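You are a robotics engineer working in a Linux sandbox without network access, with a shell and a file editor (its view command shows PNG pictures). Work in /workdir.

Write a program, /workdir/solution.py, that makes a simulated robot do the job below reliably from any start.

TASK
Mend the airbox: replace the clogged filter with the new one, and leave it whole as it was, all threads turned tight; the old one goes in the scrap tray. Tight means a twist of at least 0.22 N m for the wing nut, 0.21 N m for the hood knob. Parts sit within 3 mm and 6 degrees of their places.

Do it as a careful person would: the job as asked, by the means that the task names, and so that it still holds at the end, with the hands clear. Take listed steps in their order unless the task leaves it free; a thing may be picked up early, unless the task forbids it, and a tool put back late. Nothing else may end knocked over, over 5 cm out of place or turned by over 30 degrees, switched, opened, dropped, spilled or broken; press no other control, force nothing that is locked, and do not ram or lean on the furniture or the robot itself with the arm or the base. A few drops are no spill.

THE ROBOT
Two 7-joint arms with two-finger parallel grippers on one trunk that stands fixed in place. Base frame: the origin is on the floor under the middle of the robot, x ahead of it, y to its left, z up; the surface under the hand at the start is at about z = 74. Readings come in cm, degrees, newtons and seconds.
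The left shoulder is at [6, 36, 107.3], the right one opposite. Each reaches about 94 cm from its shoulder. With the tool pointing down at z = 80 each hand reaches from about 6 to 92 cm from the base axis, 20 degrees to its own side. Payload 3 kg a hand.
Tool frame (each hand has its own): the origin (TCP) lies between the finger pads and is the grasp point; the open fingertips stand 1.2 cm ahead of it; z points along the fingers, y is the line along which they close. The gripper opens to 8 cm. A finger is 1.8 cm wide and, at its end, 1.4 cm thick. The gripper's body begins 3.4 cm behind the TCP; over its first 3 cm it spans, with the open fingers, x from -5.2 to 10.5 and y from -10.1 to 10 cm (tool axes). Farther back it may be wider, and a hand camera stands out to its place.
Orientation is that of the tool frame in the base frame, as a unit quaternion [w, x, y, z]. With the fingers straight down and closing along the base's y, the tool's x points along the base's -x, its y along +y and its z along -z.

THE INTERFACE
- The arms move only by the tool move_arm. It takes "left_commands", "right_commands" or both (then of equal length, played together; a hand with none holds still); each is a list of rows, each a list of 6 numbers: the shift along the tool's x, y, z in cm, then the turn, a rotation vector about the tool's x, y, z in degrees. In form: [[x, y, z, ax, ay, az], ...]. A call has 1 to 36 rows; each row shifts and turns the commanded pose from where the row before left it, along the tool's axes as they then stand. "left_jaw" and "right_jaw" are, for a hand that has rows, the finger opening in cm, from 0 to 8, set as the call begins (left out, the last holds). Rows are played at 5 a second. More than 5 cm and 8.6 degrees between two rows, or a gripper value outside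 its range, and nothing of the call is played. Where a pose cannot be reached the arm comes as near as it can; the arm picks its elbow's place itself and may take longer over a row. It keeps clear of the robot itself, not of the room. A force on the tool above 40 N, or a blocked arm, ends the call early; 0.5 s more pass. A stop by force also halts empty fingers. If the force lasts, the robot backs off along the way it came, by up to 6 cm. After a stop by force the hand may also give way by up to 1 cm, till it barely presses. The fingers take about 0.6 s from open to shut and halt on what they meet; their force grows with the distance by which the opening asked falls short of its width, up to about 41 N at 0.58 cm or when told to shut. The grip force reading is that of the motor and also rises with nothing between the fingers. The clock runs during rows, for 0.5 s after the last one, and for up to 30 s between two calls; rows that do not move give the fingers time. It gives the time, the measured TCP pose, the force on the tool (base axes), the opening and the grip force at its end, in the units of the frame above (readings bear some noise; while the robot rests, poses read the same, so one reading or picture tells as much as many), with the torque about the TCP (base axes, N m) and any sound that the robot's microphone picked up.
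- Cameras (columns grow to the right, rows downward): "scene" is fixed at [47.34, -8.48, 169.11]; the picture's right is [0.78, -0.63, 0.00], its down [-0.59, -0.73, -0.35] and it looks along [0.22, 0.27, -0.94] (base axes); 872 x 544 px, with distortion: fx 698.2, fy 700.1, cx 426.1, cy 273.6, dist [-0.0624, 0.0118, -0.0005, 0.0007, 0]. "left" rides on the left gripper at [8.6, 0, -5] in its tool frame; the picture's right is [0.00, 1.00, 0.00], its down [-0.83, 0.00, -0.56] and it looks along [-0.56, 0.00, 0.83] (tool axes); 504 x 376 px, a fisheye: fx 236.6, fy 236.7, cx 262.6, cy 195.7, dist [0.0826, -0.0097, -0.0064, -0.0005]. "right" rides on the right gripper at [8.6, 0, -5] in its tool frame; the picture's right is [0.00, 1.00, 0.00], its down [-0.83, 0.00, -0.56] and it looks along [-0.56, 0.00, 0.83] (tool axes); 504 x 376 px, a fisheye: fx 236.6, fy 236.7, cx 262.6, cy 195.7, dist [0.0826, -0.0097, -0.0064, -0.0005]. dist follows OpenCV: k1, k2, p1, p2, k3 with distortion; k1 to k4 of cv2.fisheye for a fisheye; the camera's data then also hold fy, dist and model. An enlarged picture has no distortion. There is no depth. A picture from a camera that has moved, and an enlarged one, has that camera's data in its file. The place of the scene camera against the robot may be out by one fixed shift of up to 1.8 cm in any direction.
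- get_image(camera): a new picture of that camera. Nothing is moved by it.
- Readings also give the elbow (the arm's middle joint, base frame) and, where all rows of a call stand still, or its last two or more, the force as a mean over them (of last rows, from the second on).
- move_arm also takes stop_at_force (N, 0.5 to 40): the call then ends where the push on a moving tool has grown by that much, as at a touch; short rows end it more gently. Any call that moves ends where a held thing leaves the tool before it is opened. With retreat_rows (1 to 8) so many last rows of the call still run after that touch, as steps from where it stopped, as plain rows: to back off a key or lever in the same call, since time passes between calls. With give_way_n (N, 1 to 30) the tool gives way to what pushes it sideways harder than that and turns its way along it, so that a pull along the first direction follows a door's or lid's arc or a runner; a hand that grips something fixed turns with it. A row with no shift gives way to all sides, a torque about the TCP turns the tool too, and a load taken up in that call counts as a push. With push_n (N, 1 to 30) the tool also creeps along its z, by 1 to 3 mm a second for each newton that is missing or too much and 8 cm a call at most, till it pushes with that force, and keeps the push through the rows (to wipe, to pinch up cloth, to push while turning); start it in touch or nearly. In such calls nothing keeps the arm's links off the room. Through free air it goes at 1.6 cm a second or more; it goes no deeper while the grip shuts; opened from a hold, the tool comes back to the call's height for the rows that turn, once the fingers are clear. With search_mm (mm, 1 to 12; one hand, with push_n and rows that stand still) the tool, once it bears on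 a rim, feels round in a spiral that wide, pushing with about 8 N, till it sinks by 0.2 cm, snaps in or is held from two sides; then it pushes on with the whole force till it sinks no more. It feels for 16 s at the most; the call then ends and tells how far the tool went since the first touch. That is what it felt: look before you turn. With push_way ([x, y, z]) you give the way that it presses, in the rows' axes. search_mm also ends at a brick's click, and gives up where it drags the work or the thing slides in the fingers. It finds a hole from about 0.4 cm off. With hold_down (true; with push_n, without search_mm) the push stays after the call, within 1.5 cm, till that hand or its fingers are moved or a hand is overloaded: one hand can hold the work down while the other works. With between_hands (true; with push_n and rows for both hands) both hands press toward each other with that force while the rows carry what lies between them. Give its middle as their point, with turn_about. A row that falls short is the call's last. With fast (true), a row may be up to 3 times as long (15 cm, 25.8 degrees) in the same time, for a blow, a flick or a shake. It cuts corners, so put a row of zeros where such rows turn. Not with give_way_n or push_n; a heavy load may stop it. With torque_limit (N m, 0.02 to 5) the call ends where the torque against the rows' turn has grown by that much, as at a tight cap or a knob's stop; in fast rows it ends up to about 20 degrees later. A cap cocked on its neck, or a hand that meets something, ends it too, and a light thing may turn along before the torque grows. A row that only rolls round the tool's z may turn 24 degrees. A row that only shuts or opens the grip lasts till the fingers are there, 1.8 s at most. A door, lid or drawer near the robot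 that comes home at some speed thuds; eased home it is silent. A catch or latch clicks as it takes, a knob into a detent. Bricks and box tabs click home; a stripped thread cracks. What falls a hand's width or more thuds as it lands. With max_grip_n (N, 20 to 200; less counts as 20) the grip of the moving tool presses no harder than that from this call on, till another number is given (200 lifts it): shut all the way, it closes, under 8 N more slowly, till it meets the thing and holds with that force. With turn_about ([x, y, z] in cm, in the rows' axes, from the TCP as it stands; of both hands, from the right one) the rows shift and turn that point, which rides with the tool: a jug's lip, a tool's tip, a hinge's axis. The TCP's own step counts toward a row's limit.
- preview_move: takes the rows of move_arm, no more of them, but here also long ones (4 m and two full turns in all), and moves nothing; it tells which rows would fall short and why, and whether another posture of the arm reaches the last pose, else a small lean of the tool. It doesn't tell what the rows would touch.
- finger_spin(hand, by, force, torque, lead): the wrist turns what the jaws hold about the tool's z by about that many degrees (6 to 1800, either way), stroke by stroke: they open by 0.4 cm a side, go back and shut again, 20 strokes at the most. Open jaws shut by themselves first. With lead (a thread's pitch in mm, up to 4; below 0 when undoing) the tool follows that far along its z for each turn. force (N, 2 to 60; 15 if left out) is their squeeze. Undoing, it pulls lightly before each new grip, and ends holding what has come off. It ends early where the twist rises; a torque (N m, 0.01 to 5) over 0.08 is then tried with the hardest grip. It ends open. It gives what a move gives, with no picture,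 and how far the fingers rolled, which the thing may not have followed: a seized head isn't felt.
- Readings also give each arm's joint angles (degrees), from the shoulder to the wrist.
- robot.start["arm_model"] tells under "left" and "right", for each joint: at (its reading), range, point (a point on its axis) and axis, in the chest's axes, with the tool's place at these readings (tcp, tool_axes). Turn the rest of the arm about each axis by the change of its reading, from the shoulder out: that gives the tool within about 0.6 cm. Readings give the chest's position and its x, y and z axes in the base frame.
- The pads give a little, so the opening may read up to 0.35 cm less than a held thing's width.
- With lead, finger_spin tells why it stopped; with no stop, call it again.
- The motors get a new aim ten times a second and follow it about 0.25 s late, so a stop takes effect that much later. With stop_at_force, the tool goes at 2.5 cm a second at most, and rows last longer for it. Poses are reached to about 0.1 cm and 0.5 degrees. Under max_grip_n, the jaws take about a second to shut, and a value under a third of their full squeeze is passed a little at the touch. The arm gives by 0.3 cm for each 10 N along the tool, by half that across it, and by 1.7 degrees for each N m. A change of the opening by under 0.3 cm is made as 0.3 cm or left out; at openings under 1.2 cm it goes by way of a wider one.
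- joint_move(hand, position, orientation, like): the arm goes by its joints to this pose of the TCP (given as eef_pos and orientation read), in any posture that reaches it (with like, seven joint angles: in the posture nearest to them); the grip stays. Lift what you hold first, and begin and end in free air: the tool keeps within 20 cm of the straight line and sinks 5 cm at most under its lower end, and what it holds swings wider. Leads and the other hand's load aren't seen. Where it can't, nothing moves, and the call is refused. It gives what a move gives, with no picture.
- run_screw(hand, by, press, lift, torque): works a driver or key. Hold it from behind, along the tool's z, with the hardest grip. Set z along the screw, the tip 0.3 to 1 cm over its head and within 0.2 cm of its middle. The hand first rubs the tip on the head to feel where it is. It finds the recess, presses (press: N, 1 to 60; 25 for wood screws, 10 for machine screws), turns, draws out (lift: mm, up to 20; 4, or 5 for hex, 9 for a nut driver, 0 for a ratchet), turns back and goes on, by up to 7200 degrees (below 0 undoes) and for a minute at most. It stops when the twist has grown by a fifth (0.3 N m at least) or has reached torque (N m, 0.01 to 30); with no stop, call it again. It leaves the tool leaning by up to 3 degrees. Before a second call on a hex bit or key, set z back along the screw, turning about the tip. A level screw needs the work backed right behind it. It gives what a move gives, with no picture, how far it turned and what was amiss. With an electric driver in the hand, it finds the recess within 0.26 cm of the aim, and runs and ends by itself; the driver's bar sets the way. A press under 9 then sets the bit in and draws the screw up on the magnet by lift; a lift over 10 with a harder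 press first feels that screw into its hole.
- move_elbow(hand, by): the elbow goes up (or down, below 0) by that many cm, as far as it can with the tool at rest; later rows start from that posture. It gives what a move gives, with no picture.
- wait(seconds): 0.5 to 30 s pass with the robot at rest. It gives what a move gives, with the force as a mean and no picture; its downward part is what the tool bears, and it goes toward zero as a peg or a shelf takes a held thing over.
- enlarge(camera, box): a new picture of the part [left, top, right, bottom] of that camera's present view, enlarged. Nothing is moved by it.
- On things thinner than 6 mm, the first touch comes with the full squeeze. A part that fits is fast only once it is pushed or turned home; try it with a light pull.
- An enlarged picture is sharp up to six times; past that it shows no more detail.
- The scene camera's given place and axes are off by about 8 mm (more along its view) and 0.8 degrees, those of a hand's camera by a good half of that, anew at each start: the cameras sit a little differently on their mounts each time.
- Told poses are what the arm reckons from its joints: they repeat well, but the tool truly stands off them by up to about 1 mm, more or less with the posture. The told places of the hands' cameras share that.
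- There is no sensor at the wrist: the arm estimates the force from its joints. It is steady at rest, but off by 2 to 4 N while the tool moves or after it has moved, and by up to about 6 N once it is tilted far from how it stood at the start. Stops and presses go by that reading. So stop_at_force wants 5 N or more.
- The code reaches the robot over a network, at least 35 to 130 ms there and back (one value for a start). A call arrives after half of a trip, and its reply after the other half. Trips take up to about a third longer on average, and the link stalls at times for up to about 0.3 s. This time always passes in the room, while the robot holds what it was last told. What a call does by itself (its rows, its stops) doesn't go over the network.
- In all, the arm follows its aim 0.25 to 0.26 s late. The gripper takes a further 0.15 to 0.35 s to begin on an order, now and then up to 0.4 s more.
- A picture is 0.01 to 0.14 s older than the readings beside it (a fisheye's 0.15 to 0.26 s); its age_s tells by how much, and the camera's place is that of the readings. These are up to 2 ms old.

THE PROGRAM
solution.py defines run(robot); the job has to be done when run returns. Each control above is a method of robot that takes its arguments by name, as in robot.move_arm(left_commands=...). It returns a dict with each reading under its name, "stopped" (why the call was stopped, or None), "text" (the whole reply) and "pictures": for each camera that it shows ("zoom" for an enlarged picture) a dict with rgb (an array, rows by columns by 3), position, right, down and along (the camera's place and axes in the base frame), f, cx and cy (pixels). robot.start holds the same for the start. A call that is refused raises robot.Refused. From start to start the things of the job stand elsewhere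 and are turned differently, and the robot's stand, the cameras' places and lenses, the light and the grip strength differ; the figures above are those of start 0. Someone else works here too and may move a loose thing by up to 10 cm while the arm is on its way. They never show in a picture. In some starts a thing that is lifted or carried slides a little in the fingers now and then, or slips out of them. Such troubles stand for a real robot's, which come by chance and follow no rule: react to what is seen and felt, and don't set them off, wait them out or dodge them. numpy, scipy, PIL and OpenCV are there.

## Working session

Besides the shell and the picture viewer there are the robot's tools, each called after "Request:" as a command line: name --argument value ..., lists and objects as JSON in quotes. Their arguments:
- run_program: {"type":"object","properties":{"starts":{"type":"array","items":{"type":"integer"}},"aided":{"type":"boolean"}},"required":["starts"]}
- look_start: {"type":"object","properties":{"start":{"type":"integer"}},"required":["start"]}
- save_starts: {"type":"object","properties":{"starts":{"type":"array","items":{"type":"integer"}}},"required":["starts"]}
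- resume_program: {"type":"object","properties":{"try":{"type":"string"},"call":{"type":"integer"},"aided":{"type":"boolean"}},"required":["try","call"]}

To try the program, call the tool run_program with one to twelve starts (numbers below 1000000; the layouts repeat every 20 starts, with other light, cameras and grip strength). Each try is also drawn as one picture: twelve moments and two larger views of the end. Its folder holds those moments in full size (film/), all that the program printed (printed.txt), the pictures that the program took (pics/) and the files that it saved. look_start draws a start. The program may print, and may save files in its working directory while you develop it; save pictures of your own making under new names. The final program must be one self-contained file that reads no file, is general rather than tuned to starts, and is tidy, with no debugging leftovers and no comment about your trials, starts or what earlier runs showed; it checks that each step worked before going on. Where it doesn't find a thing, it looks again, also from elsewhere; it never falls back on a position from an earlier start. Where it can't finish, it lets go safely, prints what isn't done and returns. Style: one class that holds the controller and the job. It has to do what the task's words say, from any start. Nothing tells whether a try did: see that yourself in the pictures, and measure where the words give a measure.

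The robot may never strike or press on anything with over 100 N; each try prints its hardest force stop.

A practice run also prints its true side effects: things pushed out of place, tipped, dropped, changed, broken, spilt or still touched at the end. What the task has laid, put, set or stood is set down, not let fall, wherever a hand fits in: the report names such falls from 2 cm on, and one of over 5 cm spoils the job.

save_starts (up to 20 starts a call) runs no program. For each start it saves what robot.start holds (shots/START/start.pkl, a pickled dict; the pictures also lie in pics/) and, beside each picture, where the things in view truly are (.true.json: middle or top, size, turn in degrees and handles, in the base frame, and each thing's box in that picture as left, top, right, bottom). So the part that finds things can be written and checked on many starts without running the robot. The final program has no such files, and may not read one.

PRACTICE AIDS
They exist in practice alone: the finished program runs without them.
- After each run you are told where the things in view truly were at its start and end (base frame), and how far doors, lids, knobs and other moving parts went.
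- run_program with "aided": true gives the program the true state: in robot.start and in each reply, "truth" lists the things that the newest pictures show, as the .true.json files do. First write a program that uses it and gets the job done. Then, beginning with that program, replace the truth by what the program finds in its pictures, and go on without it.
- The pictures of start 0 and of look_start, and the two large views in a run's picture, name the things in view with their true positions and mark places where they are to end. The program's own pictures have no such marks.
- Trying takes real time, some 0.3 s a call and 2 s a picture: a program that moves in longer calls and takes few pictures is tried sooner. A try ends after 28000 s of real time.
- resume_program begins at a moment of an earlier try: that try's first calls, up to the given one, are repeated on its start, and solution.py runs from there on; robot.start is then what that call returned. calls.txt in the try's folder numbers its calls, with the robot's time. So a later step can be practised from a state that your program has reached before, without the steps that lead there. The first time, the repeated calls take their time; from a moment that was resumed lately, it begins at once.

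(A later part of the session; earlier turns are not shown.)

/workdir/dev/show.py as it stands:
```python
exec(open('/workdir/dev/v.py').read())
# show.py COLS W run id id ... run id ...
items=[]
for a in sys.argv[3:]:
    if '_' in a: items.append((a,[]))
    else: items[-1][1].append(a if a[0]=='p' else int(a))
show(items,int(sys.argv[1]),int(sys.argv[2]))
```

Request:
run_program --starts '[1]' --aided true

```text
start 1: the program ran to its end; ended at 162 s after 64 calls; force stops 0; side effects: none; picture: runs/028_start1/film.png
truly, at the start (base frame, cm): new filter middle [55.6, -30.3, 77.7], turned -164.0 degrees; red airbox hood middle [50.0, -10.0, 83.5], turned -90.0 degrees; hood knob middle [50.0, -10.0, 88.4], turned -90.0 degrees; scrap tray top [52.5, 11.5, 75.8], turned -90.0 degrees; scrap tray middle [52.5, 11.5, 76.8], turned -90.0 degrees; airbox leaflet middle [73.0, -11.4, 87.3], turned -89.0 degrees; airbox base middle [50.0, -10.0, 81.9], turned -90.0 degrees
truly, at the end (base frame, cm): new filter middle [55.6, -30.3, 77.7], turned -164.0 degrees; red airbox hood middle [50.0, -10.0, 83.5], turned -90.0 degrees; hood knob middle [50.0, -10.0, 88.4], turned -90.0 degrees; scrap tray top [52.5, 11.5, 75.8], turned -90.0 degrees; airbox base middle [50.0, -10.0, 81.9], turned -90.0 degrees; scrap tray middle [52.5, 11.5, 76.8], turned -90.0 degrees; airbox board middle [45.5, -10.0, 75.2], turned -90.0 degrees
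 10 [ 18  17  32 104 -10  62 -39]
  110 l go [  48.   -10.   104.  -212.6] elb [ 22.2  29.  134.8] sw 18 [   2   22   51  104  -19   64 -153]
  114 l go [ 48.  -10.  104.  -92.6] elb [ 19.8  27.  135.5] sw 10 [ 17  17  34 104 -10  62 -38]
  118 l go [ 48.  -10.  104.   27.4] elb [ 18.4  25.8 135.7] sw 6 [ 30  15  20 104  -6  62  79]
  121 l go [ 48.  -10.  104.  -92.6] elb [ 19.6  26.9 135.6] sw 10 [ 18  17  32 104 -10  62 -38]
  125 l go [  48.   -10.   104.  -212.6] elb [ 22.2  28.9 134.7] sw 18 [   2   22   51  104  -19   64 -153]
  129 l go [ 48.  -10.  104.  -92.6] elb [ 19.8  27.  135.5] sw 10 [ 17  17  34 104 -11  62 -38]
  132 l go [ 48.  -10.  104.   27.4] elb [ 18.3  25.8 135.8] sw 5 [ 30  15  20 104  -6  62  79]
  136 l go [ 42.  36. 108.   0.] elb [ -4.9  39.2 137.9] sw 6 [ 10 -35  -9 150  -5  65   4]
  137 l UP [ 42.  36. 108.   0.] elb [ -4.8  39.2 138. ] sw 6 [ 10 -34  -9 150  -6  65   5]
     e [0.04, -0.05, -0.01, 0.11, 0.34, 0.11] t: 136.8 left_eef_pos: [41.96, 35.95, 108.01] left_orientation: [-0.003, 0.001, 1.0, -0.001] left_wr
  138 l UP [ 42.  36. 108.   0.] elb [ -4.8  39.2 138. ] sw 6 [ 10 -34  -9 150  -6  65   5]
     e [0.04, -0.05, -0.01, 0.11, 0.34, 0.11] t: 137.7 left_eef_pos: [41.96, 35.95, 108.01] left_orientation: [-0.003, 0.001, 1.0, -0.001] left_wr
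  144 l go [  48.   -10.   104.  -212.6] elb [ 16.6  24.2 135.8] sw -0 [  48   14   -1  104    0   62 -165]
  150 l go [ 42.  36. 108.   0.] elb [ -5.   39.2 137.9] sw 6 [ 10 -35  -9 150  -6  64   5]
  151 l UP [ 42.  36. 108.   0.] elb [ -5.   39.2 137.9] sw 6 [ 10 -35  -9 150  -6  64   5]
     e [0.03, -0.04, -0.03, 0.11, -0.11, 0.11] t: 150.6 left_eef_pos: [41.97, 35.96, 108.03] left_orientation: [0.001, 0.001, 1.0, -0.001] left_wri
  152 l UP [ 42.  36. 108.   0.] elb [ -5.   39.2 137.9] sw 6 [ 10 -35  -9 150  -6  64   5]
     e [0.03, -0.04, -0.03, 0.11, -0.11, 0.11] t: 151.6 left_eef_pos: [41.97, 35.96, 108.03] left_orientation: [0.001, 0.001, 1.0, -0.001] left_wri
  155 l go [ 42.  20. 104. -90.] elb [  2.2  41.6 139.3] sw 6 [ 38 -26 -14 149  -7  56 -60]
  158 l go [ 48. -10. 104.   0.] elb [ 17.1  24.5 135.8] sw 1 [ 44  15   4 104  -1  62  48]
  161 l go [ 42.  36. 108.   0.] elb [ -4.5  43.6 137.3] sw 14 [ 23 -37 -21 150 -13  66  11]
  162 l UP [ 42.  36. 108.   0.] elb [ -4.8  40.6 137.8] sw 8 [ 14 -35 -13 150  -8  65   7]
     e [0.01, -0.04, -0.01, -0.23, 0.11, 0.23] t: 162.1 left_eef_pos: [41.99, 35.96, 108.01] left_orientation: [-0.001, 0.002, 1.0, 0.002] left_wri
```

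```bash
cd /workdir; grep -v "^     e" runs/028_start1/printed.txt | head -60; grep "park" runs/026_start3/moves.txt | cut -c1-170 | head -50
```

```text
    0 r start [ 54.1 -33.6 115.2   0.1] elb [  6.2 -35.9 140. ] sw 0 [  2 -14   0 122   0  72   3]
    2 r go [ 42. -36. 108.   0.] elb [ -5.  -36.4 138.1] sw -1 [  1 -34  -1 150  -1  64   1]
    2 r UP [ 42. -36. 108.   0.] elb [ -4.9 -36.4 138.1] sw -1 [  1 -34  -1 150  -1  64   1]
    2 l start [ 61.3  16.2 110.7   0. ] elb [ 16.7  32.5 138. ] sw 1 [ 13   6   7 106  -1  68  20]
    5 l go [ 42.  36. 108.   0.] elb [ -5.   37.4 138. ] sw 2 [  4 -34  -4 150  -2  64   2]
    6 l UP [ 42.  36. 108.   0.] elb [ -4.9  37.4 138. ] sw 2 [  4 -34  -4 150  -2  64   2]
    8 r go [ 48. -10. 104.   0.] elb [  9.  -32.5 139.6] sw 3 [ 12  -7  20 131   3  56  30]
   10 r go [ 48.  -10.  104.  196.8] elb [  9.4 -33.3 139.7] sw 1 [  24   -7    8  132    1   55 -166]
   12 r go [ 48.  -10.  104.   76.8] elb [  9.1 -32.9 139.7] sw 2 [ 17  -7  14 132   2  55 -46]
   14 r go [ 48.  -10.  104.  -43.2] elb [  8.8 -32.4 139.6] sw 3 [ 10  -8  22 132   3  55  73]
   16 r go [ 48.  -10.  104.   76.8] elb [  9.2 -32.9 139.7] sw 2 [ 18  -7  14 132   2  56 -47]
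   18 r go [ 48.  -10.  104.  196.8] elb [  9.3 -33.4 139.7] sw 1 [  24   -7    7  132    1   55 -166]
   20 r go [ 48.  -10.  104.   76.8] elb [  9.2 -32.9 139.7] sw 2 [ 18  -7  14 131   2  56 -46]
   21 r go [ 48.  -10.  104.  -43.2] elb [  8.9 -32.5 139.6] sw 3 [ 10  -8  21 132   3  56  73]
   23 r go [ 48.  -10.  104.   76.8] elb [  9.3 -32.9 139.6] sw 2 [ 18  -7  13 131   2  56 -47]
   24 r UP [ 48.  -10.  104.   76.8] elb [  9.3 -32.9 139.7] sw 2 [ 18  -7  14 131   2  56 -46]
   28 r go [ 48.  -10.  104.  196.8] elb [  9.5 -33.3 139.7] sw 1 [  25   -7    7  131    1   56 -166]
   32 r go [ 48.  -10.  104.   76.8] elb [  9.1 -33.  139.7] sw 2 [ 18  -7  13 132   2  55 -46]
   35 r go [ 48.  -10.  104.  -43.2] elb [  8.9 -32.5 139.6] sw 3 [ 11  -8  20 132   3  56  73]
   39 r go [ 48.  -10.  104.   76.8] elb [  9.2 -32.9 139.7] sw 2 [ 18  -7  13 131   2  56 -46]
   42 r go [ 48.  -10.  104.  196.8] elb [  9.4 -33.4 139.7] sw 1 [  25   -7    6  132    1   55 -166]
   46 r go [ 48.  -10.  104.   76.8] elb [  9.1 -33.  139.7] sw 2 [ 18  -7  13 132   2  55 -46]
   50 r go [ 48.  -10.  104.  -43.2] elb [  8.9 -32.5 139.6] sw 3 [ 11  -8  20 132   3  56  73]
   53 r go [ 48.  -10.  104.   76.8] elb [  9.1 -33.  139.7] sw 2 [ 18  -7  13 132   2  55 -47]
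   57 r go [ 48.  -10.  104.  196.8] elb [  9.5 -33.3 139.7] sw 1 [  25   -7    6  131    1   56 -166]
   63 r go [ 42. -36. 108.   0.] elb [ -4.8 -30.6 137.7] sw 10 [-16 -36  15 150  10  65  -8]
   64 r UP [ 42. -36. 108.   0.] elb [ -4.8 -30.6 137.7] sw 10 [-16 -36  15 150  10  65  -8]
   64 r UP [ 42. -36. 108.   0.] elb [ -4.8 -30.6 137.7] sw 10 [-16 -36  15 150  10  65  -8]
   67 r go [ 48.  -10.  104.  -43.2] elb [  7.2 -29.5 139.3] sw 10 [-21 -11  51 131  11  56  67]
   69 r go [ 42. -36. 108.   0.] elb [ -4.7 -30.7 137.7] sw 9 [-16 -35  15 150  10  65  -8]
   70 r UP [ 42. -36. 108.   0.] elb [ -4.7 -30.7 137.7] sw 9 [-16 -35  15 150   9  65  -8]
   71 r UP [ 42. -36. 108.   0.] elb [ -4.7 -30.7 137.7] sw 9 [-16 -35  15 150   9  65  -8]
   74 r go [ 42. -20. 104. -90.] elb [ -4.3 -23.5 135.7] sw 29 [-28 -38  49 147  31  63  89]
   77 r go [ 48. -10. 104.   0.] elb [  7.5 -29.8 139.3] sw 9 [-20 -11  50 131  10  57  24]
   79 r go [ 42. -36. 108.   0.] elb [ -4.5 -28.4 137.3] sw 14 [-23 -37  21 150  14  66 -12]
   80 r UP [ 42. -36. 108.   0.] elb [ -4.8 -31.5 137.8] sw 8 [-14 -35  13 150   8  65  -7]
   84 l go [ 48. -10. 104.   0.] elb [ 19.   26.2 135.6] sw 7 [ 25  16  25 104  -8  62  53]
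   84 l go [ 48.  -10.  104.   27.4] elb [ 18.6  26.  135.7] sw 6 [ 27  16  22 104  -7  62  80]
   86 l go [ 48.  -10.  104.  -92.6] elb [ 20.   27.1 135.5] sw 11 [ 16  17  35 104 -11  62 -38]
   88 l go [  48.   -10.   104.  -212.6] elb [ 22.2  29.  134.8] sw 18 [   2   22   51  104  -19   63 -153]
   90 l go [ 48.  -10.  104.  -92.6] elb [ 19.8  27.  135.5] sw 10 [ 17  17  34 104 -11  62 -38]
   92 l go [ 48.  -10.  104.   27.4] elb [ 18.3  25.8 135.8] sw 5 [ 30  15  20 104  -6  62  79]
   94 l go [ 48.  -10.  104.  -92.6] elb [ 19.9  27.1 135.5] sw 11 [ 16  17  35 104 -11  62 -38]
   96 l go [  48.   -10.   104.  -212.6] elb [ 22.3  29.  134.7] sw 18 [   2   22   51  104  -19   64 -154]
   98 l go [ 48.  -10.  104.  -92.6] elb [ 19.7  27.  135.5] sw 10 [ 17  17  34 104 -10  62 -38]
   99 l UP [ 48.  -10.  104.  -92.6] elb [ 19.7  27.  135.5] sw 10 [ 17  17  34 104 -10  62 -38]
  103 l go [ 48.  -10.  104.   27.4] elb [ 18.3  25.8 135.8] sw 5 [ 30  15  20 104  -6  61  79]
  106 l go [ 48.  -10.  104.  -92.6] elb [ 19.6  26.9 135.5] sw 10 [ 18  17  32 104 -10  62 -39]
  110 l go [  48.   -10.   104.  -212.6] elb [ 22.2  29.  134.8] sw 18 [   2   22   51  104  -19   64 -153]
  114 l go [ 48.  -10.  104.  -92.6] elb [ 19.8  27.  135.5] sw 10 [ 17  17  34 104 -10  62 -38]
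  118 l go [ 48.  -10.  104.   27.4] elb [ 18.4  25.8 135.7] sw 6 [ 30  15  20 104  -6  62  79]
  121 l go [ 48.  -10.  104.  -92.6] elb [ 19.6  26.9 135.6] sw 10 [ 18  17  32 104 -10  62 -38]
  125 l go [  48.   -10.   104.  -212.6] elb [ 22.2  28.9 134.7] sw 18 [   2   22   51  104  -19   64 -153]
  129 l go [ 48.  -10.  104.  -92.6] elb [ 19.8  27.  135.5] sw 10 [ 17  17  34 104 -11  62 -38]
  132 l go [ 48.  -10.  104.   27.4] elb [ 18.3  25.8 135.8] sw 5 [ 30  15  20 104  -6  62  79]
  136 l go [ 42.  36. 108.   0.] elb [ -4.9  39.2 137.9] sw 6 [ 10 -35  -9 150  -5  65   4]
  137 l UP [ 42.  36. 108.   0.] elb [ -4.8  39.2 138. ] sw 6 [ 10 -34  -9 150  -6  65   5]
  138 l UP [ 42.  36. 108.   0.] elb [ -4.8  39.2 138. ] sw 6 [ 10 -34  -9 150  -6  65   5]
  144 l go [  48.   -10.   104.  -212.6] elb [ 16.6  24.2 135.8] sw -0 [  48   14   -1  104    0   62 -165]
  150 l go [ 42.  36. 108.   0.] elb [ -5.   39.2 137.9] sw 6 [ 10 -35  -9 150  -6  64   5]
3 left park False d [-11.31  12.44   1.45  -0.11   0.     0.  ] e [-0.02 -0.01 -0.03] [ 0.23 -0.23 -0.11]  [1.5, 0.2, -0.3] -11.2
22 right park False d [ -26.44  -47.9     8.6  -192.76    0.      0.  ] e [-0.02 -0.02  0.03] [-0.11  0.    0.23]  [1.7, 0.7, 0.2] -26.5
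57 left park False d [-17.98  40.03   4.55   0.     0.     0.  ] e [-0.28  0.02 -0.18] [-0.   -0.34 -0.  ]  [-1.2, 0.4, 0.9] -14.3
64 right park False d [-29.54 -36.29  15.05 -45.     0.     0.  ] e [0.08 0.06 0.09] [-0.   -0.11  0.11]  [2.5, -0.3, 0.0] 18.8
273 left park False d [-18.42  47.5   16.98   1.27   0.91  -0.58] e [-0.14 -0.11  0.1 ] [ 0.12 -0.12  0.11]  [0.9, -0.4, 0.6] -7.2
280 right park False d [-18.46 -42.55  15.05 -90.     0.     0.  ] e [-0.1  -0.05 -0.08] [ 0.11 -0.11  0.23]  [2.4, -0.1, -0.7] 17.0
302 left park False d [-18.7   57.63  17.05  -0.11  -0.46   0.11] e [-0.08 -0.14  0.31] [-0.12  0.35  0.  ]  [0.5, -1.2, 0.1] -4.1
309 right park False d [-18.71 -32.39  15.05 -45.     0.     0.  ] e [-0.15  0.09 -0.04] [ 0.34 -0.23 -0.11]  [0.7, 0.3, 0.4] 17.3
349 left park False d [-32.24  18.4   15.05  90.     0.     0.  ] e [-0.06 -0.11 -0.03] [ 0.   -0.   -0.46]  [0.1, 1.5, -0.2] -16.9
356 right park False d [-29.48 -36.12  15.05 -45.     0.     0.  ] e [-0.09  0.09 -0.12] [ 0.34 -0.11 -0.23]  [2.3, 0.5, -0.2] 16.5
384 left park False d [-30.07  39.91  15.05   0.     0.     0.  ] e [-0.01 -0.05  0.1 ] [0.11 0.11 0.12]  [-1.3, -2.0, 0.5] -21.0
391 right park False d [-18.55 -32.46  15.05 -45.     0.     0.  ] e [-0.17  0.03 -0.04] [ 0.23 -0.11 -0.46]  [2.2, 0.4, -0.3] 16.6
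397 left park False d [-18.54  57.55  17.15   0.05  -0.    -0.  ] e [ 0.08 -0.15  0.09] [-0.    0.11  0.12]  [1.0, -0.2, 0.6] -22.2
409 right park False d [-18.14 -29.97   4.55   0.     0.     0.  ] e [-0.16  0.04 -0.09] [ 0.23  0.11 -0.23]  [1.7, 0.5, -0.1] 16.7
427 left park False d [-11.07  40.22  15.05  90.     0.     0.  ] e [-0.09 -0.06  0.07] [ 0.11 -0.12  0.12]  [-0.1, -1.1, 1.3] 17.0
439 right park False d [-23.44 -33.73  15.05 -45.     0.     0.  ] e [-0.12  0.07 -0.1 ] [ 0.34 -0.11 -0.34]  [1.9, -0.1, 0.0] 17.6
462 left park False d [-29.96  40.03  15.05   0.     0.     0.  ] e [-0.31 -0.36  0.11] [-0.57 -0.23 -0.34]  [0.4, -1.7, 0.5] -36.9
469 right park False d [-18.33 -42.54  15.05 -90.     0.     0.  ] e [-0.18  0.06 -0.07] [ 0.34 -0.11 -0.23]  [0.9, 0.8, -0.2] 16.6
701 left park False d [-32.46  18.25  15.05   0.     0.     0.  ] e [-0.14 -0.07 -0.01] [ 0.12 -0.35  0.12]  [2.2, -1.6, -0.1] -50.9
```

```bash
cd /workdir; python3 dev/show.py 3 520 026_start10 123 124 135 95 026_start16 141 153 115 138
```

```text
(no output)
```

View /tmp/m.png

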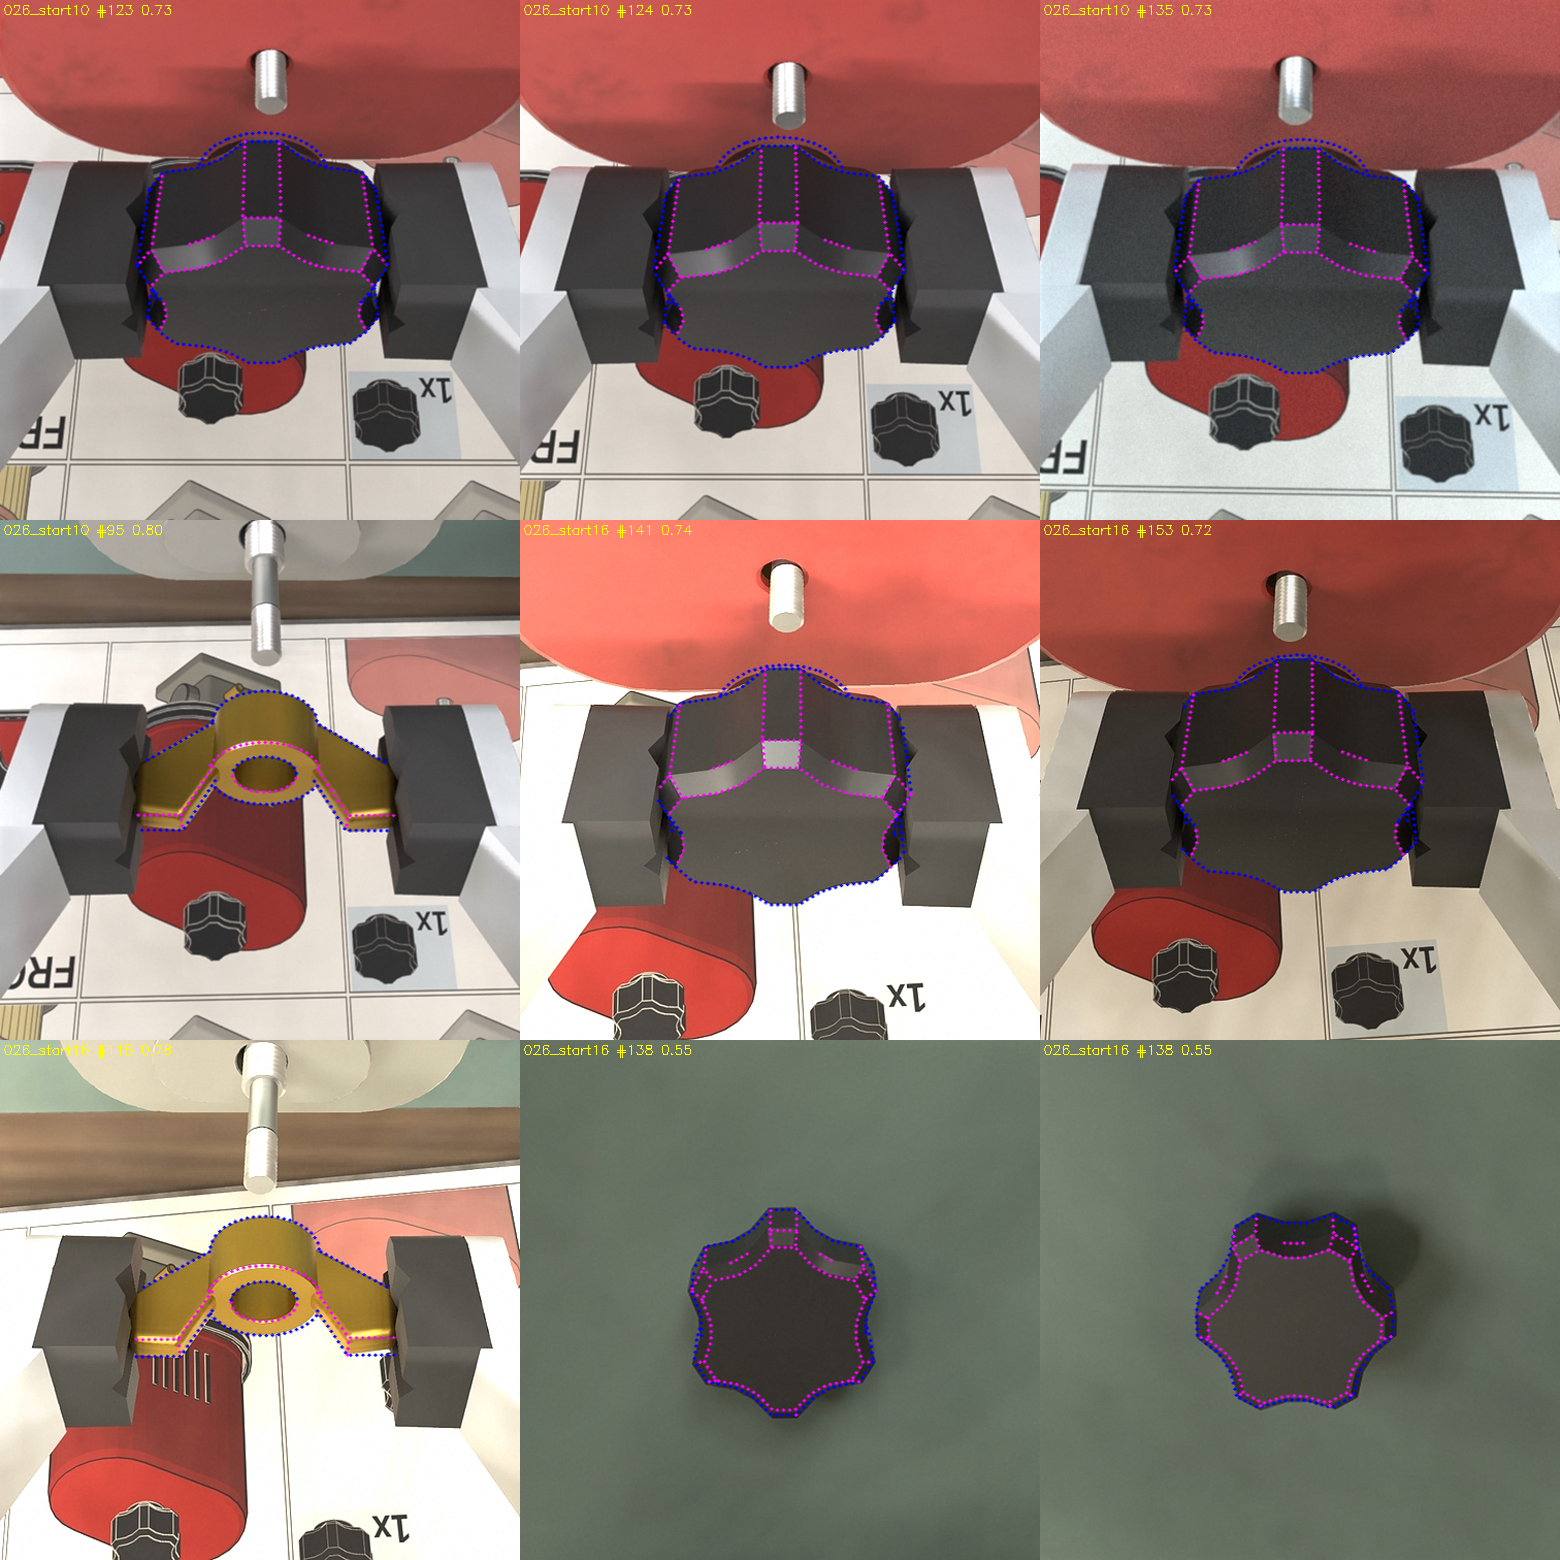

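```bash
cd /workdir; grep -l "left the tool" runs/*/printed.txt runs/*/dev.txt 2>/dev/null; grep -n -i "left the tool\|slid\|slip\|thud" runs/0[012]*/printed.txt | cut -c1-260 | head -30; ls runs/020_start7 runs/020_start7/film; tail -30 runs/020_start7/printed.txt | cut -c1-220
```

```text
runs/006_start5/printed.txt
runs/011_start5/printed.txt
runs/016_start5/printed.txt
runs/020_start7/printed.txt
runs/026_start16/dev.txt
runs/006_start5/printed.txt:1:go [ 48 -13  93] rt 5 t 205.8 r [50.97, -12.27, 92.97] yaw 62.10 z [0.004 0.   ] F [0.6, 2.5, 0.8] T [-0.27, 0.0, -0.01] w 2.21 g 0.0 j7 -30.5 stopped in row 25 (right hand): the held thing left the tool; the commanded pose is now
runs/006_start5/printed.txt:22:heard: thud
runs/006_start5/printed.txt:23:stopped in row 25 (right hand): the held thing left the tool; the commanded pose is now the measured one
runs/011_start5/printed.txt:79:roll -180 [59.99, -10.03, 86.66] yaw 112.68 z [-0.004  0.005] F [-0.4, 0.1, 0.1] T [0.15, -0.15, -0.05] w 1.38 g 36.7 j7 -113.6 stopped in row 4 (right hand): the held thing left the tool; the comma 
runs/016_start5/printed.txt:9:go [51.3  3.4 96. ] [51.3, 3.32, 96.06] yaw 91.94 z [0.001 0.007] F [-1.3, 0.6, 0.4] T [0.02, -0.01, -0.03] w 3.54 g 0.0 j7 -41.6 stopped in row 4 (right hand): the held thing left the tool; the comma 
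runs/020_start7/printed.txt:27:carry new filter (array([-0.34,  0.08,  1.61]), 0) (array([ 8.03, -0.16, 10.29]), 0) stopped in row 7 (right hand): the held thing left the tool; the commanded pose is now the measured one
runs/020_start7:
calls.txt
film
film.png
log.pkl
pics
printed.txt
solution.py

runs/020_start7/film:
00_0s.png
01_16s.png
02_42s.png
03_67s.png
04_92s.png
05_117s.png
06_155s.png
07_194s.png
08_242s.png
09_303s.png
10_374s.png
11_432s.png
pick wing nut [ 0.02 -0.03 -0.11] 3.27 42.2
unscrewed wing nut [85.9, 87.4]
carry wing nut (array([ 0.05, -0.06,  0.4 ]), 0) (array([0.08, 0.08, 0.41]), 0) None
put wing nut 76.62
  settle [[0.02, 0.16, 0.04], [0.06, -0.02, 0.03], [-0.07, -0.04, 0.04], [-0.03, 0.06, 0.04]]
pick filter retaining plate [-0.05 -0.02 -0.03] 1.88 42.6
carry filter retaining plate (array([-0.02, -0.05,  1.38]), 0) (array([-0.02,  0.11,  1.4 ]), 0) None
put filter retaining plate 77.6
  settle [[-0.06, 0.12, 0.12], [0.01, 0.06, 0.11], [0.03, -0.06, 0.08], [0.03, 0.06, 0.08]]
pick clogged filter [ 0.03 -0.01 -0.04] 4.34 42.0
carry clogged filter (array([-0.33, -0.03,  1.66]), 0) (array([-0.35,  0.  ,  1.66]), 0) None
put clogged filter 79.47
  settle [[0.01, -0.12, -0.04], [0.03, 0.05, 0.08], [-0.06, -0.01, 0.05], [0.0, 0.05, 0.07]]
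pick new filter [ 0.01  0.04 -0.07] 4.35 42.2
carry new filter (array([-0.34,  0.08,  1.61]), 0) (array([ 8.03, -0.16, 10.29]), 0) stopped in row 7 (right hand): the held thing left the tool; the commanded pose is now the measured one
Traceback (most recent call last):
  File "solution.py", line 73, in run
    try: job(d,robot)
         ~~~^^^^^^^^^
  File "solution.py", line 137, in job
    pick(NF,79.1,lambda y:near(y,180,np.clip(away,45,120)),7,86,25,1); carry(NF,(bx,by-1),93.5,90)
                                                                       ~~~~~^^^^^^^^^^^^^^^^^^^^^^
  File "solution.py", line 101, in carry
    if why: d.full(h,'drop'); d.full(h,'drop','scene'); raise RuntimeError('dropped')
                                                        ^^^^^^^^^^^^^^^^^^^^^^^^^^^^^
RuntimeError: dropped
```

```bash
cd /workdir; sed -n 1,30p runs/006_start5/printed.txt | cut -c1-240; sed -n 1,20p runs/016_start5/printed.txt | cut -c1-240; grep -n "carry\|pick" runs/020_start*/printed.txt | cut -c1-200
```

```text
go [ 48 -13  93] rt 5 t 205.8 r [50.97, -12.27, 92.97] yaw 62.10 z [0.004 0.   ] F [0.6, 2.5, 0.8] T [-0.27, 0.0, -0.01] w 2.21 g 0.0 j7 -30.5 stopped in row 25 (right hand): the held thing left the tool; the commanded pose is now the measu
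t: 205.8
left_eef_pos: [62.98, 22.08, 112.24]
left_orientation: [0.0, 0.0, 1.0, 0.0]
left_wrist_force: [-2.4, -0.1, -2.7]
left_torque: [0.0, -0.3, -0.02]
left_grip_width: 8.01
left_grip_force: 0.2
left_joint angles: [9.0, 5.0, 4.9, 104.7, -0.4, 70.3, 14.0]
left_elbow: [16.67, 33.59, 138.11]
right_eef_pos: [50.97, -12.27, 92.97]
right_orientation: [0.002, -0.516, 0.857, -0.001]
right_wrist_force: [0.6, 2.5, 0.8]
right_torque: [-0.27, 0.0, -0.01]
right_grip_width: 2.21
right_grip_force: 0.0
right_joint angles: [-3.4, 6.3, 31.1, 135.1, -5.2, 39.4, -30.5]
right_elbow: [16.7, -32.41, 137.9]
right joints allow a turn about the tool's z of: [150.0, -180.0]
chest position: [-0.01, -0.01, 107.29]
chest axes: [[1.0, 0.0, 0.0002], [0.0, 1.0, 0.0], [-0.0002, 0.0, 1.0]]
heard: thud
stopped in row 25 (right hand): the held thing left the tool; the commanded pose is now the measured one
Traceback (most recent call last):
  File "solution.py", line 59, in run
    d.go(h,[bx-12,by-3,93],0)
go [48. -2. 88.] [47.99, -1.92, 87.99] yaw 91.94 z [-0.001 -0.004] F [1.6, 0.9, 2.1] T [0.09, -0.01, 0.04] w 7.98 g 0.0 j7 -40.3  
    red airbox hood [51.3, 3.4, 79.3] -88.0 tilt 0 [75.4, 83.3]
    hood knob [47.8, -13.0, 76.3] -98.0 tilt 0 [75.4, 77.2]
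go [51.3  3.4 88. ] [51.3, 3.31, 88.01] yaw 91.94 z [-0.001  0.004] F [-0.2, -0.3, 0.0] T [0.1, -0.23, -0.05] w 7.98 g 0.1 j7 -37.1  
go [51.3  3.4 81.6] [51.34, 3.45, 81.52] yaw 91.94 z [ 0.    -0.003] F [0.3, 0.7, 1.9] T [-0.08, 0.03, 0.09] w 7.98 g 0.0 j7 -33.3  
jaw 0 [51.33, 3.45, 81.54] yaw 91.94 z [ 0.001 -0.004] F [0.8, -0.2, 2.6] T [0.01, 0.08, 0.05] w 5.77 g 37.1 j7 -33.3  
go [51.3  3.4 96. ] [51.3, 3.32, 96.06] yaw 91.94 z [0.001 0.007] F [-1.3, 0.6, 0.4] T [0.02, -0.01, -0.03] w 3.54 g 0.0 j7 -41.6 stopped in row 4 (right hand): the held thing left the tool; the comma 
go [ 60 -10  96] [60.0, -10.0, 96.03] yaw 90.16 z [-0.003 -0.   ] F [-0.2, 0.4, 1.5] T [-0.04, -0.14, 0.0] w 0.0 g 25.2 j7 -56.4  
go [ 60.  -10.   95.5] [60.01, -10.0, 95.47] yaw 90.16 z [0.004 0.001] F [-2.4, -1.1, 1.6] T [0.2, -0.31, 0.04] w 0.0 g 25.1 j7 -56.0  
    red airbox hood [47.3, 4.2, 79.3] -68.0 tilt 0 [75.4, 83.3]
    hood knob [47.8, -13.0, 76.3] -98.0 tilt 0 [75.4, 77.2]
go [ 60 -10  91] [60.05, -9.99, 92.71] yaw 90.08 z [-0.001 -0.001] F [-0.7, 2.2, 0.1] T [-0.16, -0.08, 0.04] w 0.0 g 25.3 j7 -54.7 stopped in row 9 (right hand): the force on the tool changed by as muc 
go [ 60.  -10.   85.2] [60.05, -9.98, 89.66] yaw 90.08 z [-0.001 -0.001] F [-1.7, -0.2, 1.1] T [-0.1, -0.23, 0.07] w 0.0 g 25.2 j7 -53.2 stopped in row 15 (right hand): the force on the tool changed by as mu 
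    red airbox hood [47.3, 4.2, 79.3] -68.0 tilt 0 [75.4, 83.3]
    hood knob [47.8, -13.0, 76.3] -98.0 tilt 0 [75.4, 77.2]
jaw 8 [60.05, -9.99, 89.66] yaw 89.68 z [-0.001 -0.001] F [-1.9, 0.8, 3.0] T [-0.19, -0.26, 0.07] w 7.96 g 0.1 j7 -52.9  
go [ 60 -10  94] [59.97, -9.97, 93.98] yaw 90.16 z [0.006 0.003] F [0.9, -0.7, -1.2] T [0.06, -0.01, 0.05] w 7.96 g 0.0 j7 -55.3  
go [ 47.8 -13.   94. ] [47.78, -13.13, 94.05] yaw 90.16 z [ 0. -0.] F [-0.8, 1.6, -0.6] T [0.01, -0.18, 0.0] w 4.97 g 0.0 j7 -61.9  
runs/020_start10/printed.txt:2:pick hood knob [ 0.05 -0.04  0.02] 2.81 41.5
runs/020_start10/printed.txt:4:carry hood knob (array([-0.03,  0.04,  0.1 ]), 0) (array([ 0.03, -0.02, -0.01]), 0) None
runs/020_start10/printed.txt:7:pick red airbox hood [0.02 0.05 0.01] 5.78 41.3
runs/020_start10/printed.txt:8:carry red airbox hood (array([-0.04, -0.02,  2.13]), 0) (array([0.01, 0.06, 2.12]), 0) None
runs/020_start10/printed.txt:13:pick wing nut [ 0.01  0.01 -0.15] 3.27 41.0
runs/020_start10/printed.txt:15:carry wing nut (array([0.09, 0.01, 0.42]), 0) (array([-0.01,  0.05,  0.51]), 0) None
runs/020_start10/printed.txt:18:pick filter retaining plate [-0.04  0.04 -0.04] 1.91 41.0
runs/020_start10/printed.txt:19:carry filter retaining plate (array([-0.04,  0.03,  1.35]), 0) (array([-0.02,  0.02,  1.33]), 0) None
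runs/020_start16/printed.txt:2:pick hood knob [-0.08  0.06 -0.04] 3.01 38.6
runs/020_start16/printed.txt:4:carry hood knob (array([-0.06, -0.14, -0.01]), 1) (array([ 0.11,  0.12, -0.02]), 0) None
runs/020_start16/printed.txt:7:pick red airbox hood [ 0.04  0.02 -0.04] 5.77 38.9
runs/020_start16/printed.txt:8:carry red airbox hood (array([-0.03,  0.05,  2.17]), 0) (array([0.13, 0.09, 2.15]), 1) None
runs/020_start16/printed.txt:13:pick wing nut [ 0.01 -0.07 -0.03] 3.29 38.7
runs/020_start16/printed.txt:15:carry wing nut (array([-0.29, -0.12,  0.46]), 0) (array([-0.  ,  0.12,  0.5 ]), 0) None
runs/020_start16/printed.txt:18:pick filter retaining plate [ 0.02  0.   -0.04] 1.89 39.5
runs/020_start16/printed.txt:19:carry filter retaining plate (array([-0.03,  0.11,  1.52]), 0) (array([0.1 , 0.11, 1.56]), 0) None
runs/020_start16/printed.txt:22:pick clogged filter [ 0.06 -0.05  0.  ] 4.34 39.4
runs/020_start16/printed.txt:23:carry clogged filter (array([-0.32, -0.02,  1.69]), 0) (array([-0.24,  0.03,  1.66]), 0) None
runs/020_start16/printed.txt:26:pick new filter [ 0.04  0.01 -0.11] 4.34 39.0
runs/020_start16/printed.txt:27:carry new filter (array([-0.39,  0.  ,  1.61]), 0) (array([-0.4 ,  0.13,  1.64]), 1) None
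runs/020_start16/printed.txt:34:pick filter retaining plate [ 0.01  0.02 -0.07] 1.93 38.7
runs/020_start16/printed.txt:35:carry filter retaining plate (array([0.02, 0.08, 1.35]), 1) (array([-0.13,  0.1 ,  1.32]), 1) None
runs/020_start16/printed.txt:41:pick wing nut [ 0.05  0.   -0.11] 3.29 38.5
runs/020_start16/printed.txt:42:carry wing nut (array([0.04, 0.09, 0.6 ]), 1) (array([-0.14, -0.06,  0.62]), 1) None
runs/020_start16/printed.txt:51:pick red airbox hood [-0.06 -0.03 -0.15] 5.77 39.4
runs/020_start16/printed.txt:52:carry red airbox hood (array([-0.06,  0.05,  1.95]), 0) (array([-0.2 ,  0.08,  2.04]), 0) None
runs/020_start16/printed.txt:60:pick hood knob [ 0.    0.   -0.03] 2.97 38.4
runs/020_start16/printed.txt:61:carry hood knob (array([-0.01,  0.1 ,  0.52]), 0) (array([-0.18,  0.01,  0.61]), 0) None
runs/020_start7/printed.txt:2:pick hood knob [ 0.02 -0.01 -0.01] 3.0 41.4
runs/020_start7/printed.txt:4:carry hood knob (array([ 0.01, -0.03,  0.03]), 0) (array([0.01, 0.03, 0.1 ]), 0) None
runs/020_start7/printed.txt:7:pick red airbox hood [ 0.03 -0.07 -0.05] 5.76 41.5
runs/020_start7/printed.txt:8:carry red airbox hood (array([-0.06, -0.09,  2.06]), 0) (array([-0.01,  0.  ,  2.17]), 1) None
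runs/020_start7/printed.txt:13:pick wing nut [ 0.02 -0.03 -0.11] 3.27 42.2
runs/020_start7/printed.txt:15:carry wing nut (array([ 0.05, -0.06,  0.4 ]), 0) (array([0.08, 0.08, 0.41]), 0) None
runs/020_start7/printed.txt:18:pick filter retaining plate [-0.05 -0.02 -0.03] 1.88 42.6
runs/020_start7/printed.txt:19:carry filter retaining plate (array([-0.02, -0.05,  1.38]), 0) (array([-0.02,  0.11,  1.4 ]), 0) None
runs/020_start7/printed.txt:22:pick clogged filter [ 0.03 -0.01 -0.04] 4.34 42.0
runs/020_start7/printed.txt:23:carry clogged filter (array([-0.33, -0.03,  1.66]), 0) (array([-0.35,  0.  ,  1.66]), 0) None
runs/020_start7/printed.txt:26:pick new filter [ 0.01  0.04 -0.07] 4.35 42.2
runs/020_start7/printed.txt:27:carry new filter (array([-0.34,  0.08,  1.61]), 0) (array([ 8.03, -0.16, 10.29]), 0) stopped in row 7 (right hand): the held thing left the tool; the commanded pose is n
runs/020_start7/printed.txt:37:    pick(NF,79.1,lambda y:near(y,180,np.clip(away,45,120)),7,86,25,1); carry(NF,(bx,by-1),93.5,90)
runs/020_start7/printed.txt:39:  File "solution.py", line 101, in carry
```

View /workdir/runs/020_start7/film.png

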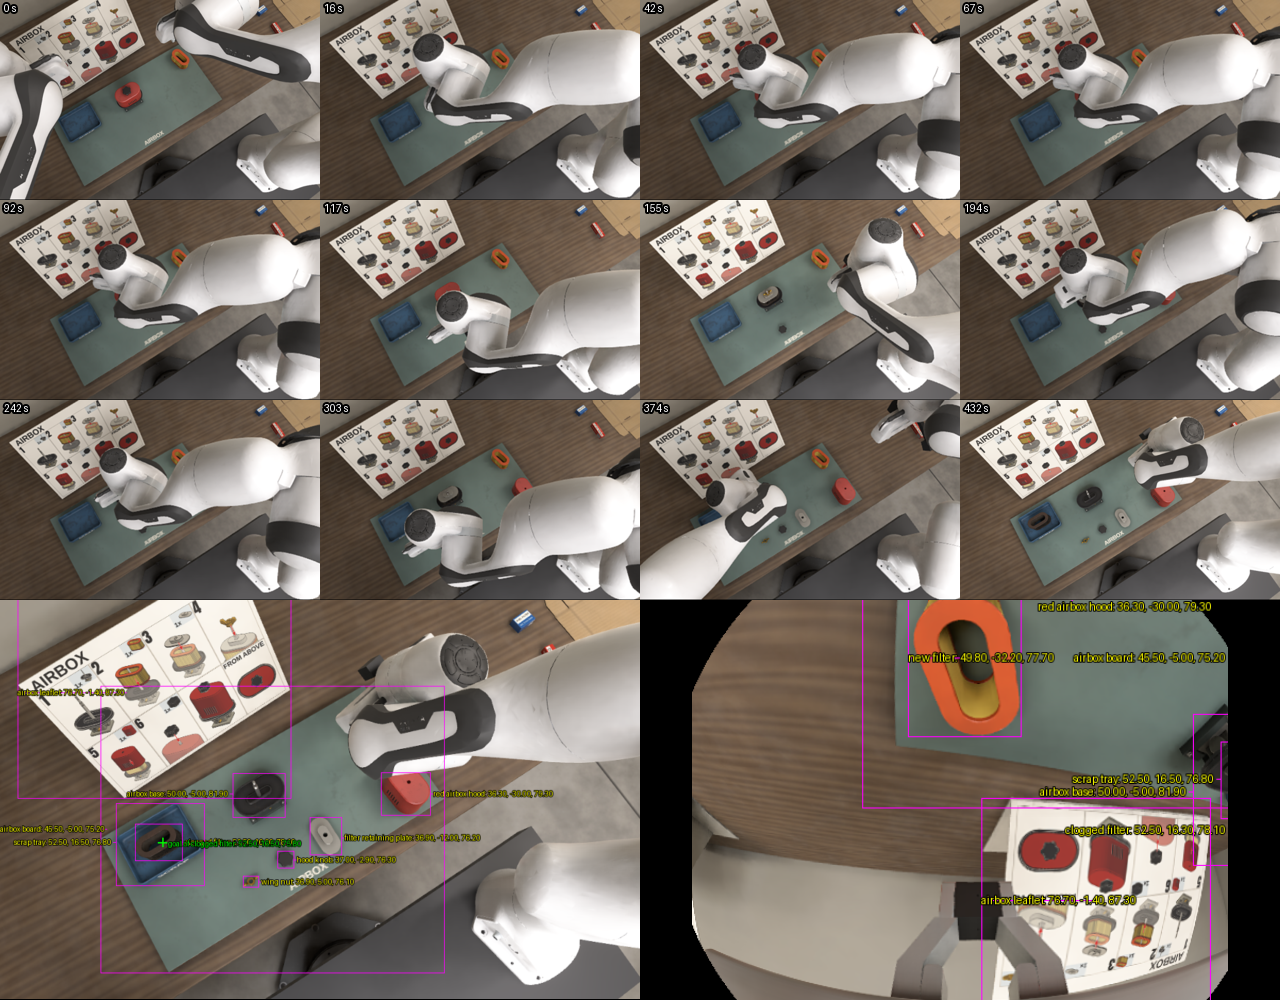

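```bash
cd /workdir; grep -n "BASE" runs/026_start10/dev.txt | cut -c1-120 | head -40; python3 dev/show.py 3 520 026_start10 27 44 67 77 109 
```

```text
36:      fit#26 recognise BASE [20, 21] m 0.60 [60.    9.81 75.52] yaw 91.0 tilt 0.2
37:      fit#27 recognise BASE [20, 21] m 0.61 [60.02  9.81 75.56] yaw 91.3 tilt 0.0
78:      fit#35 recognise BASE [27, 28] m 0.59 [59.98  9.8  75.6 ] yaw 91.5 tilt 0.6
79:      fit#36 recognise BASE [27, 28] m 0.56 [59.94  9.83 75.64] yaw 91.4 tilt 0.0
94:      fit#43 recognise BASE [33, 34] m 0.51 [60.05  9.83 75.62] yaw 91.8 tilt 1.1
95:      fit#44 recognise BASE [33, 34] m 0.45 [59.97  9.9  75.62] yaw 91.6 tilt 0.0
118:      fit#47 recognise BASE [35, 36] m 0.55 [60.01  9.77 75.63] yaw 91.0 tilt 1.1
119:      fit#48 recognise BASE [35, 36] m 0.54 [59.97  9.84 75.63] yaw 90.7 tilt 0.0
152:      fit#56 recognise BASE [42, 43] m 0.58 [59.94  9.83 75.62] yaw 91.1 tilt 1.1
153:      fit#57 recognise BASE [42, 43] m 0.53 [59.9   9.9  75.59] yaw 91.0 tilt 0.0
171:      fit#66 recognise BASE [50, 51] m 0.55 [60.02  9.85 75.54] yaw 91.0 tilt 1.2
172:      fit#67 recognise BASE [50, 51] m 0.44 [59.94  9.99 75.57] yaw 90.7 tilt 0.0
191:      fit#76 recognise BASE [60, 61] m 0.50 [60.04 10.04 75.45] yaw 90.6 tilt 0.4
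192:      fit#77 recognise BASE [60, 61] m 0.51 [59.98 10.04 75.39] yaw 90.8 tilt 0.0
202:      fit#82 recognise BASE [64, 65] m 0.56 [59.95  9.81 75.43] yaw 91.0 tilt 1.0
203:      fit#83 recognise BASE [64, 65] m 0.49 [59.92  9.92 75.42] yaw 90.9 tilt 0.0
218:      fit#90 recognise BASE [70, 71] m 0.58 [59.96  9.8  75.43] yaw 91.0 tilt 0.9
219:      fit#91 recognise BASE [70, 71] m 0.55 [59.93  9.87 75.42] yaw 91.0 tilt 0.0
234:      fit#98 recognise BASE [76, 77] m 0.51 [60.08  9.88 75.42] yaw 91.7 tilt 1.1
235:      fit#99 recognise BASE [76, 77] m 0.44 [59.98  9.97 75.44] yaw 91.4 tilt 0.0
240:      fit#102 recognise BASE [78, 79] m 0.53 [59.96  9.81 75.47] yaw 91.9 tilt 1.1
241:      fit#103 recognise BASE [78, 79] m 0.53 [59.91  9.89 75.49] yaw 91.9 tilt 0.0
277:      fit#106 recognise BASE [80, 81] m 0.51 [60.03  9.77 75.47] yaw 91.6 tilt 1.1
278:      fit#107 recognise BASE [80, 81] m 0.49 [59.96  9.83 75.48] yaw 91.1 tilt 0.0
305:      fit#118 recognise BASE [90, 91] m 0.59 [60.02  9.74 75.51] yaw 91.6 tilt 0.7
306:      fit#119 recognise BASE [90, 91] m 0.55 [59.99  9.79 75.54] yaw 91.7 tilt 0.0
341:      fit#132 recognise BASE [104, 105] m 0.50 [59.99 10.19 75.61] yaw 91.1 tilt 0.9
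342:      fit#133 recognise BASE [104, 105] m 0.55 [59.97 10.15 75.64] yaw 90.5 tilt 0.0
352:      fit#138 recognise BASE [108, 109] m 0.66 [59.98  9.83 75.64] yaw 90.9 tilt 0.1
353:      fit#139 recognise BASE [108, 109] m 0.65 [59.97  9.81 75.64] yaw 91.1 tilt 0.0
358:      fit#142 recognise BASE [110, 111] m 0.59 [60.02  9.82 75.62] yaw 91.0 tilt 0.2
359:      fit#143 recognise BASE [110, 111] m 0.60 [60.02  9.83 75.6 ] yaw 90.9 tilt 0.0
385:      fit#146 recognise BASE [112, 113] m 0.57 [59.99  9.81 75.61] yaw 91.0 tilt 0.1
386:      fit#147 recognise BASE [112, 113] m 0.56 [59.98  9.81 75.63] yaw 91.0 tilt 0.0
```

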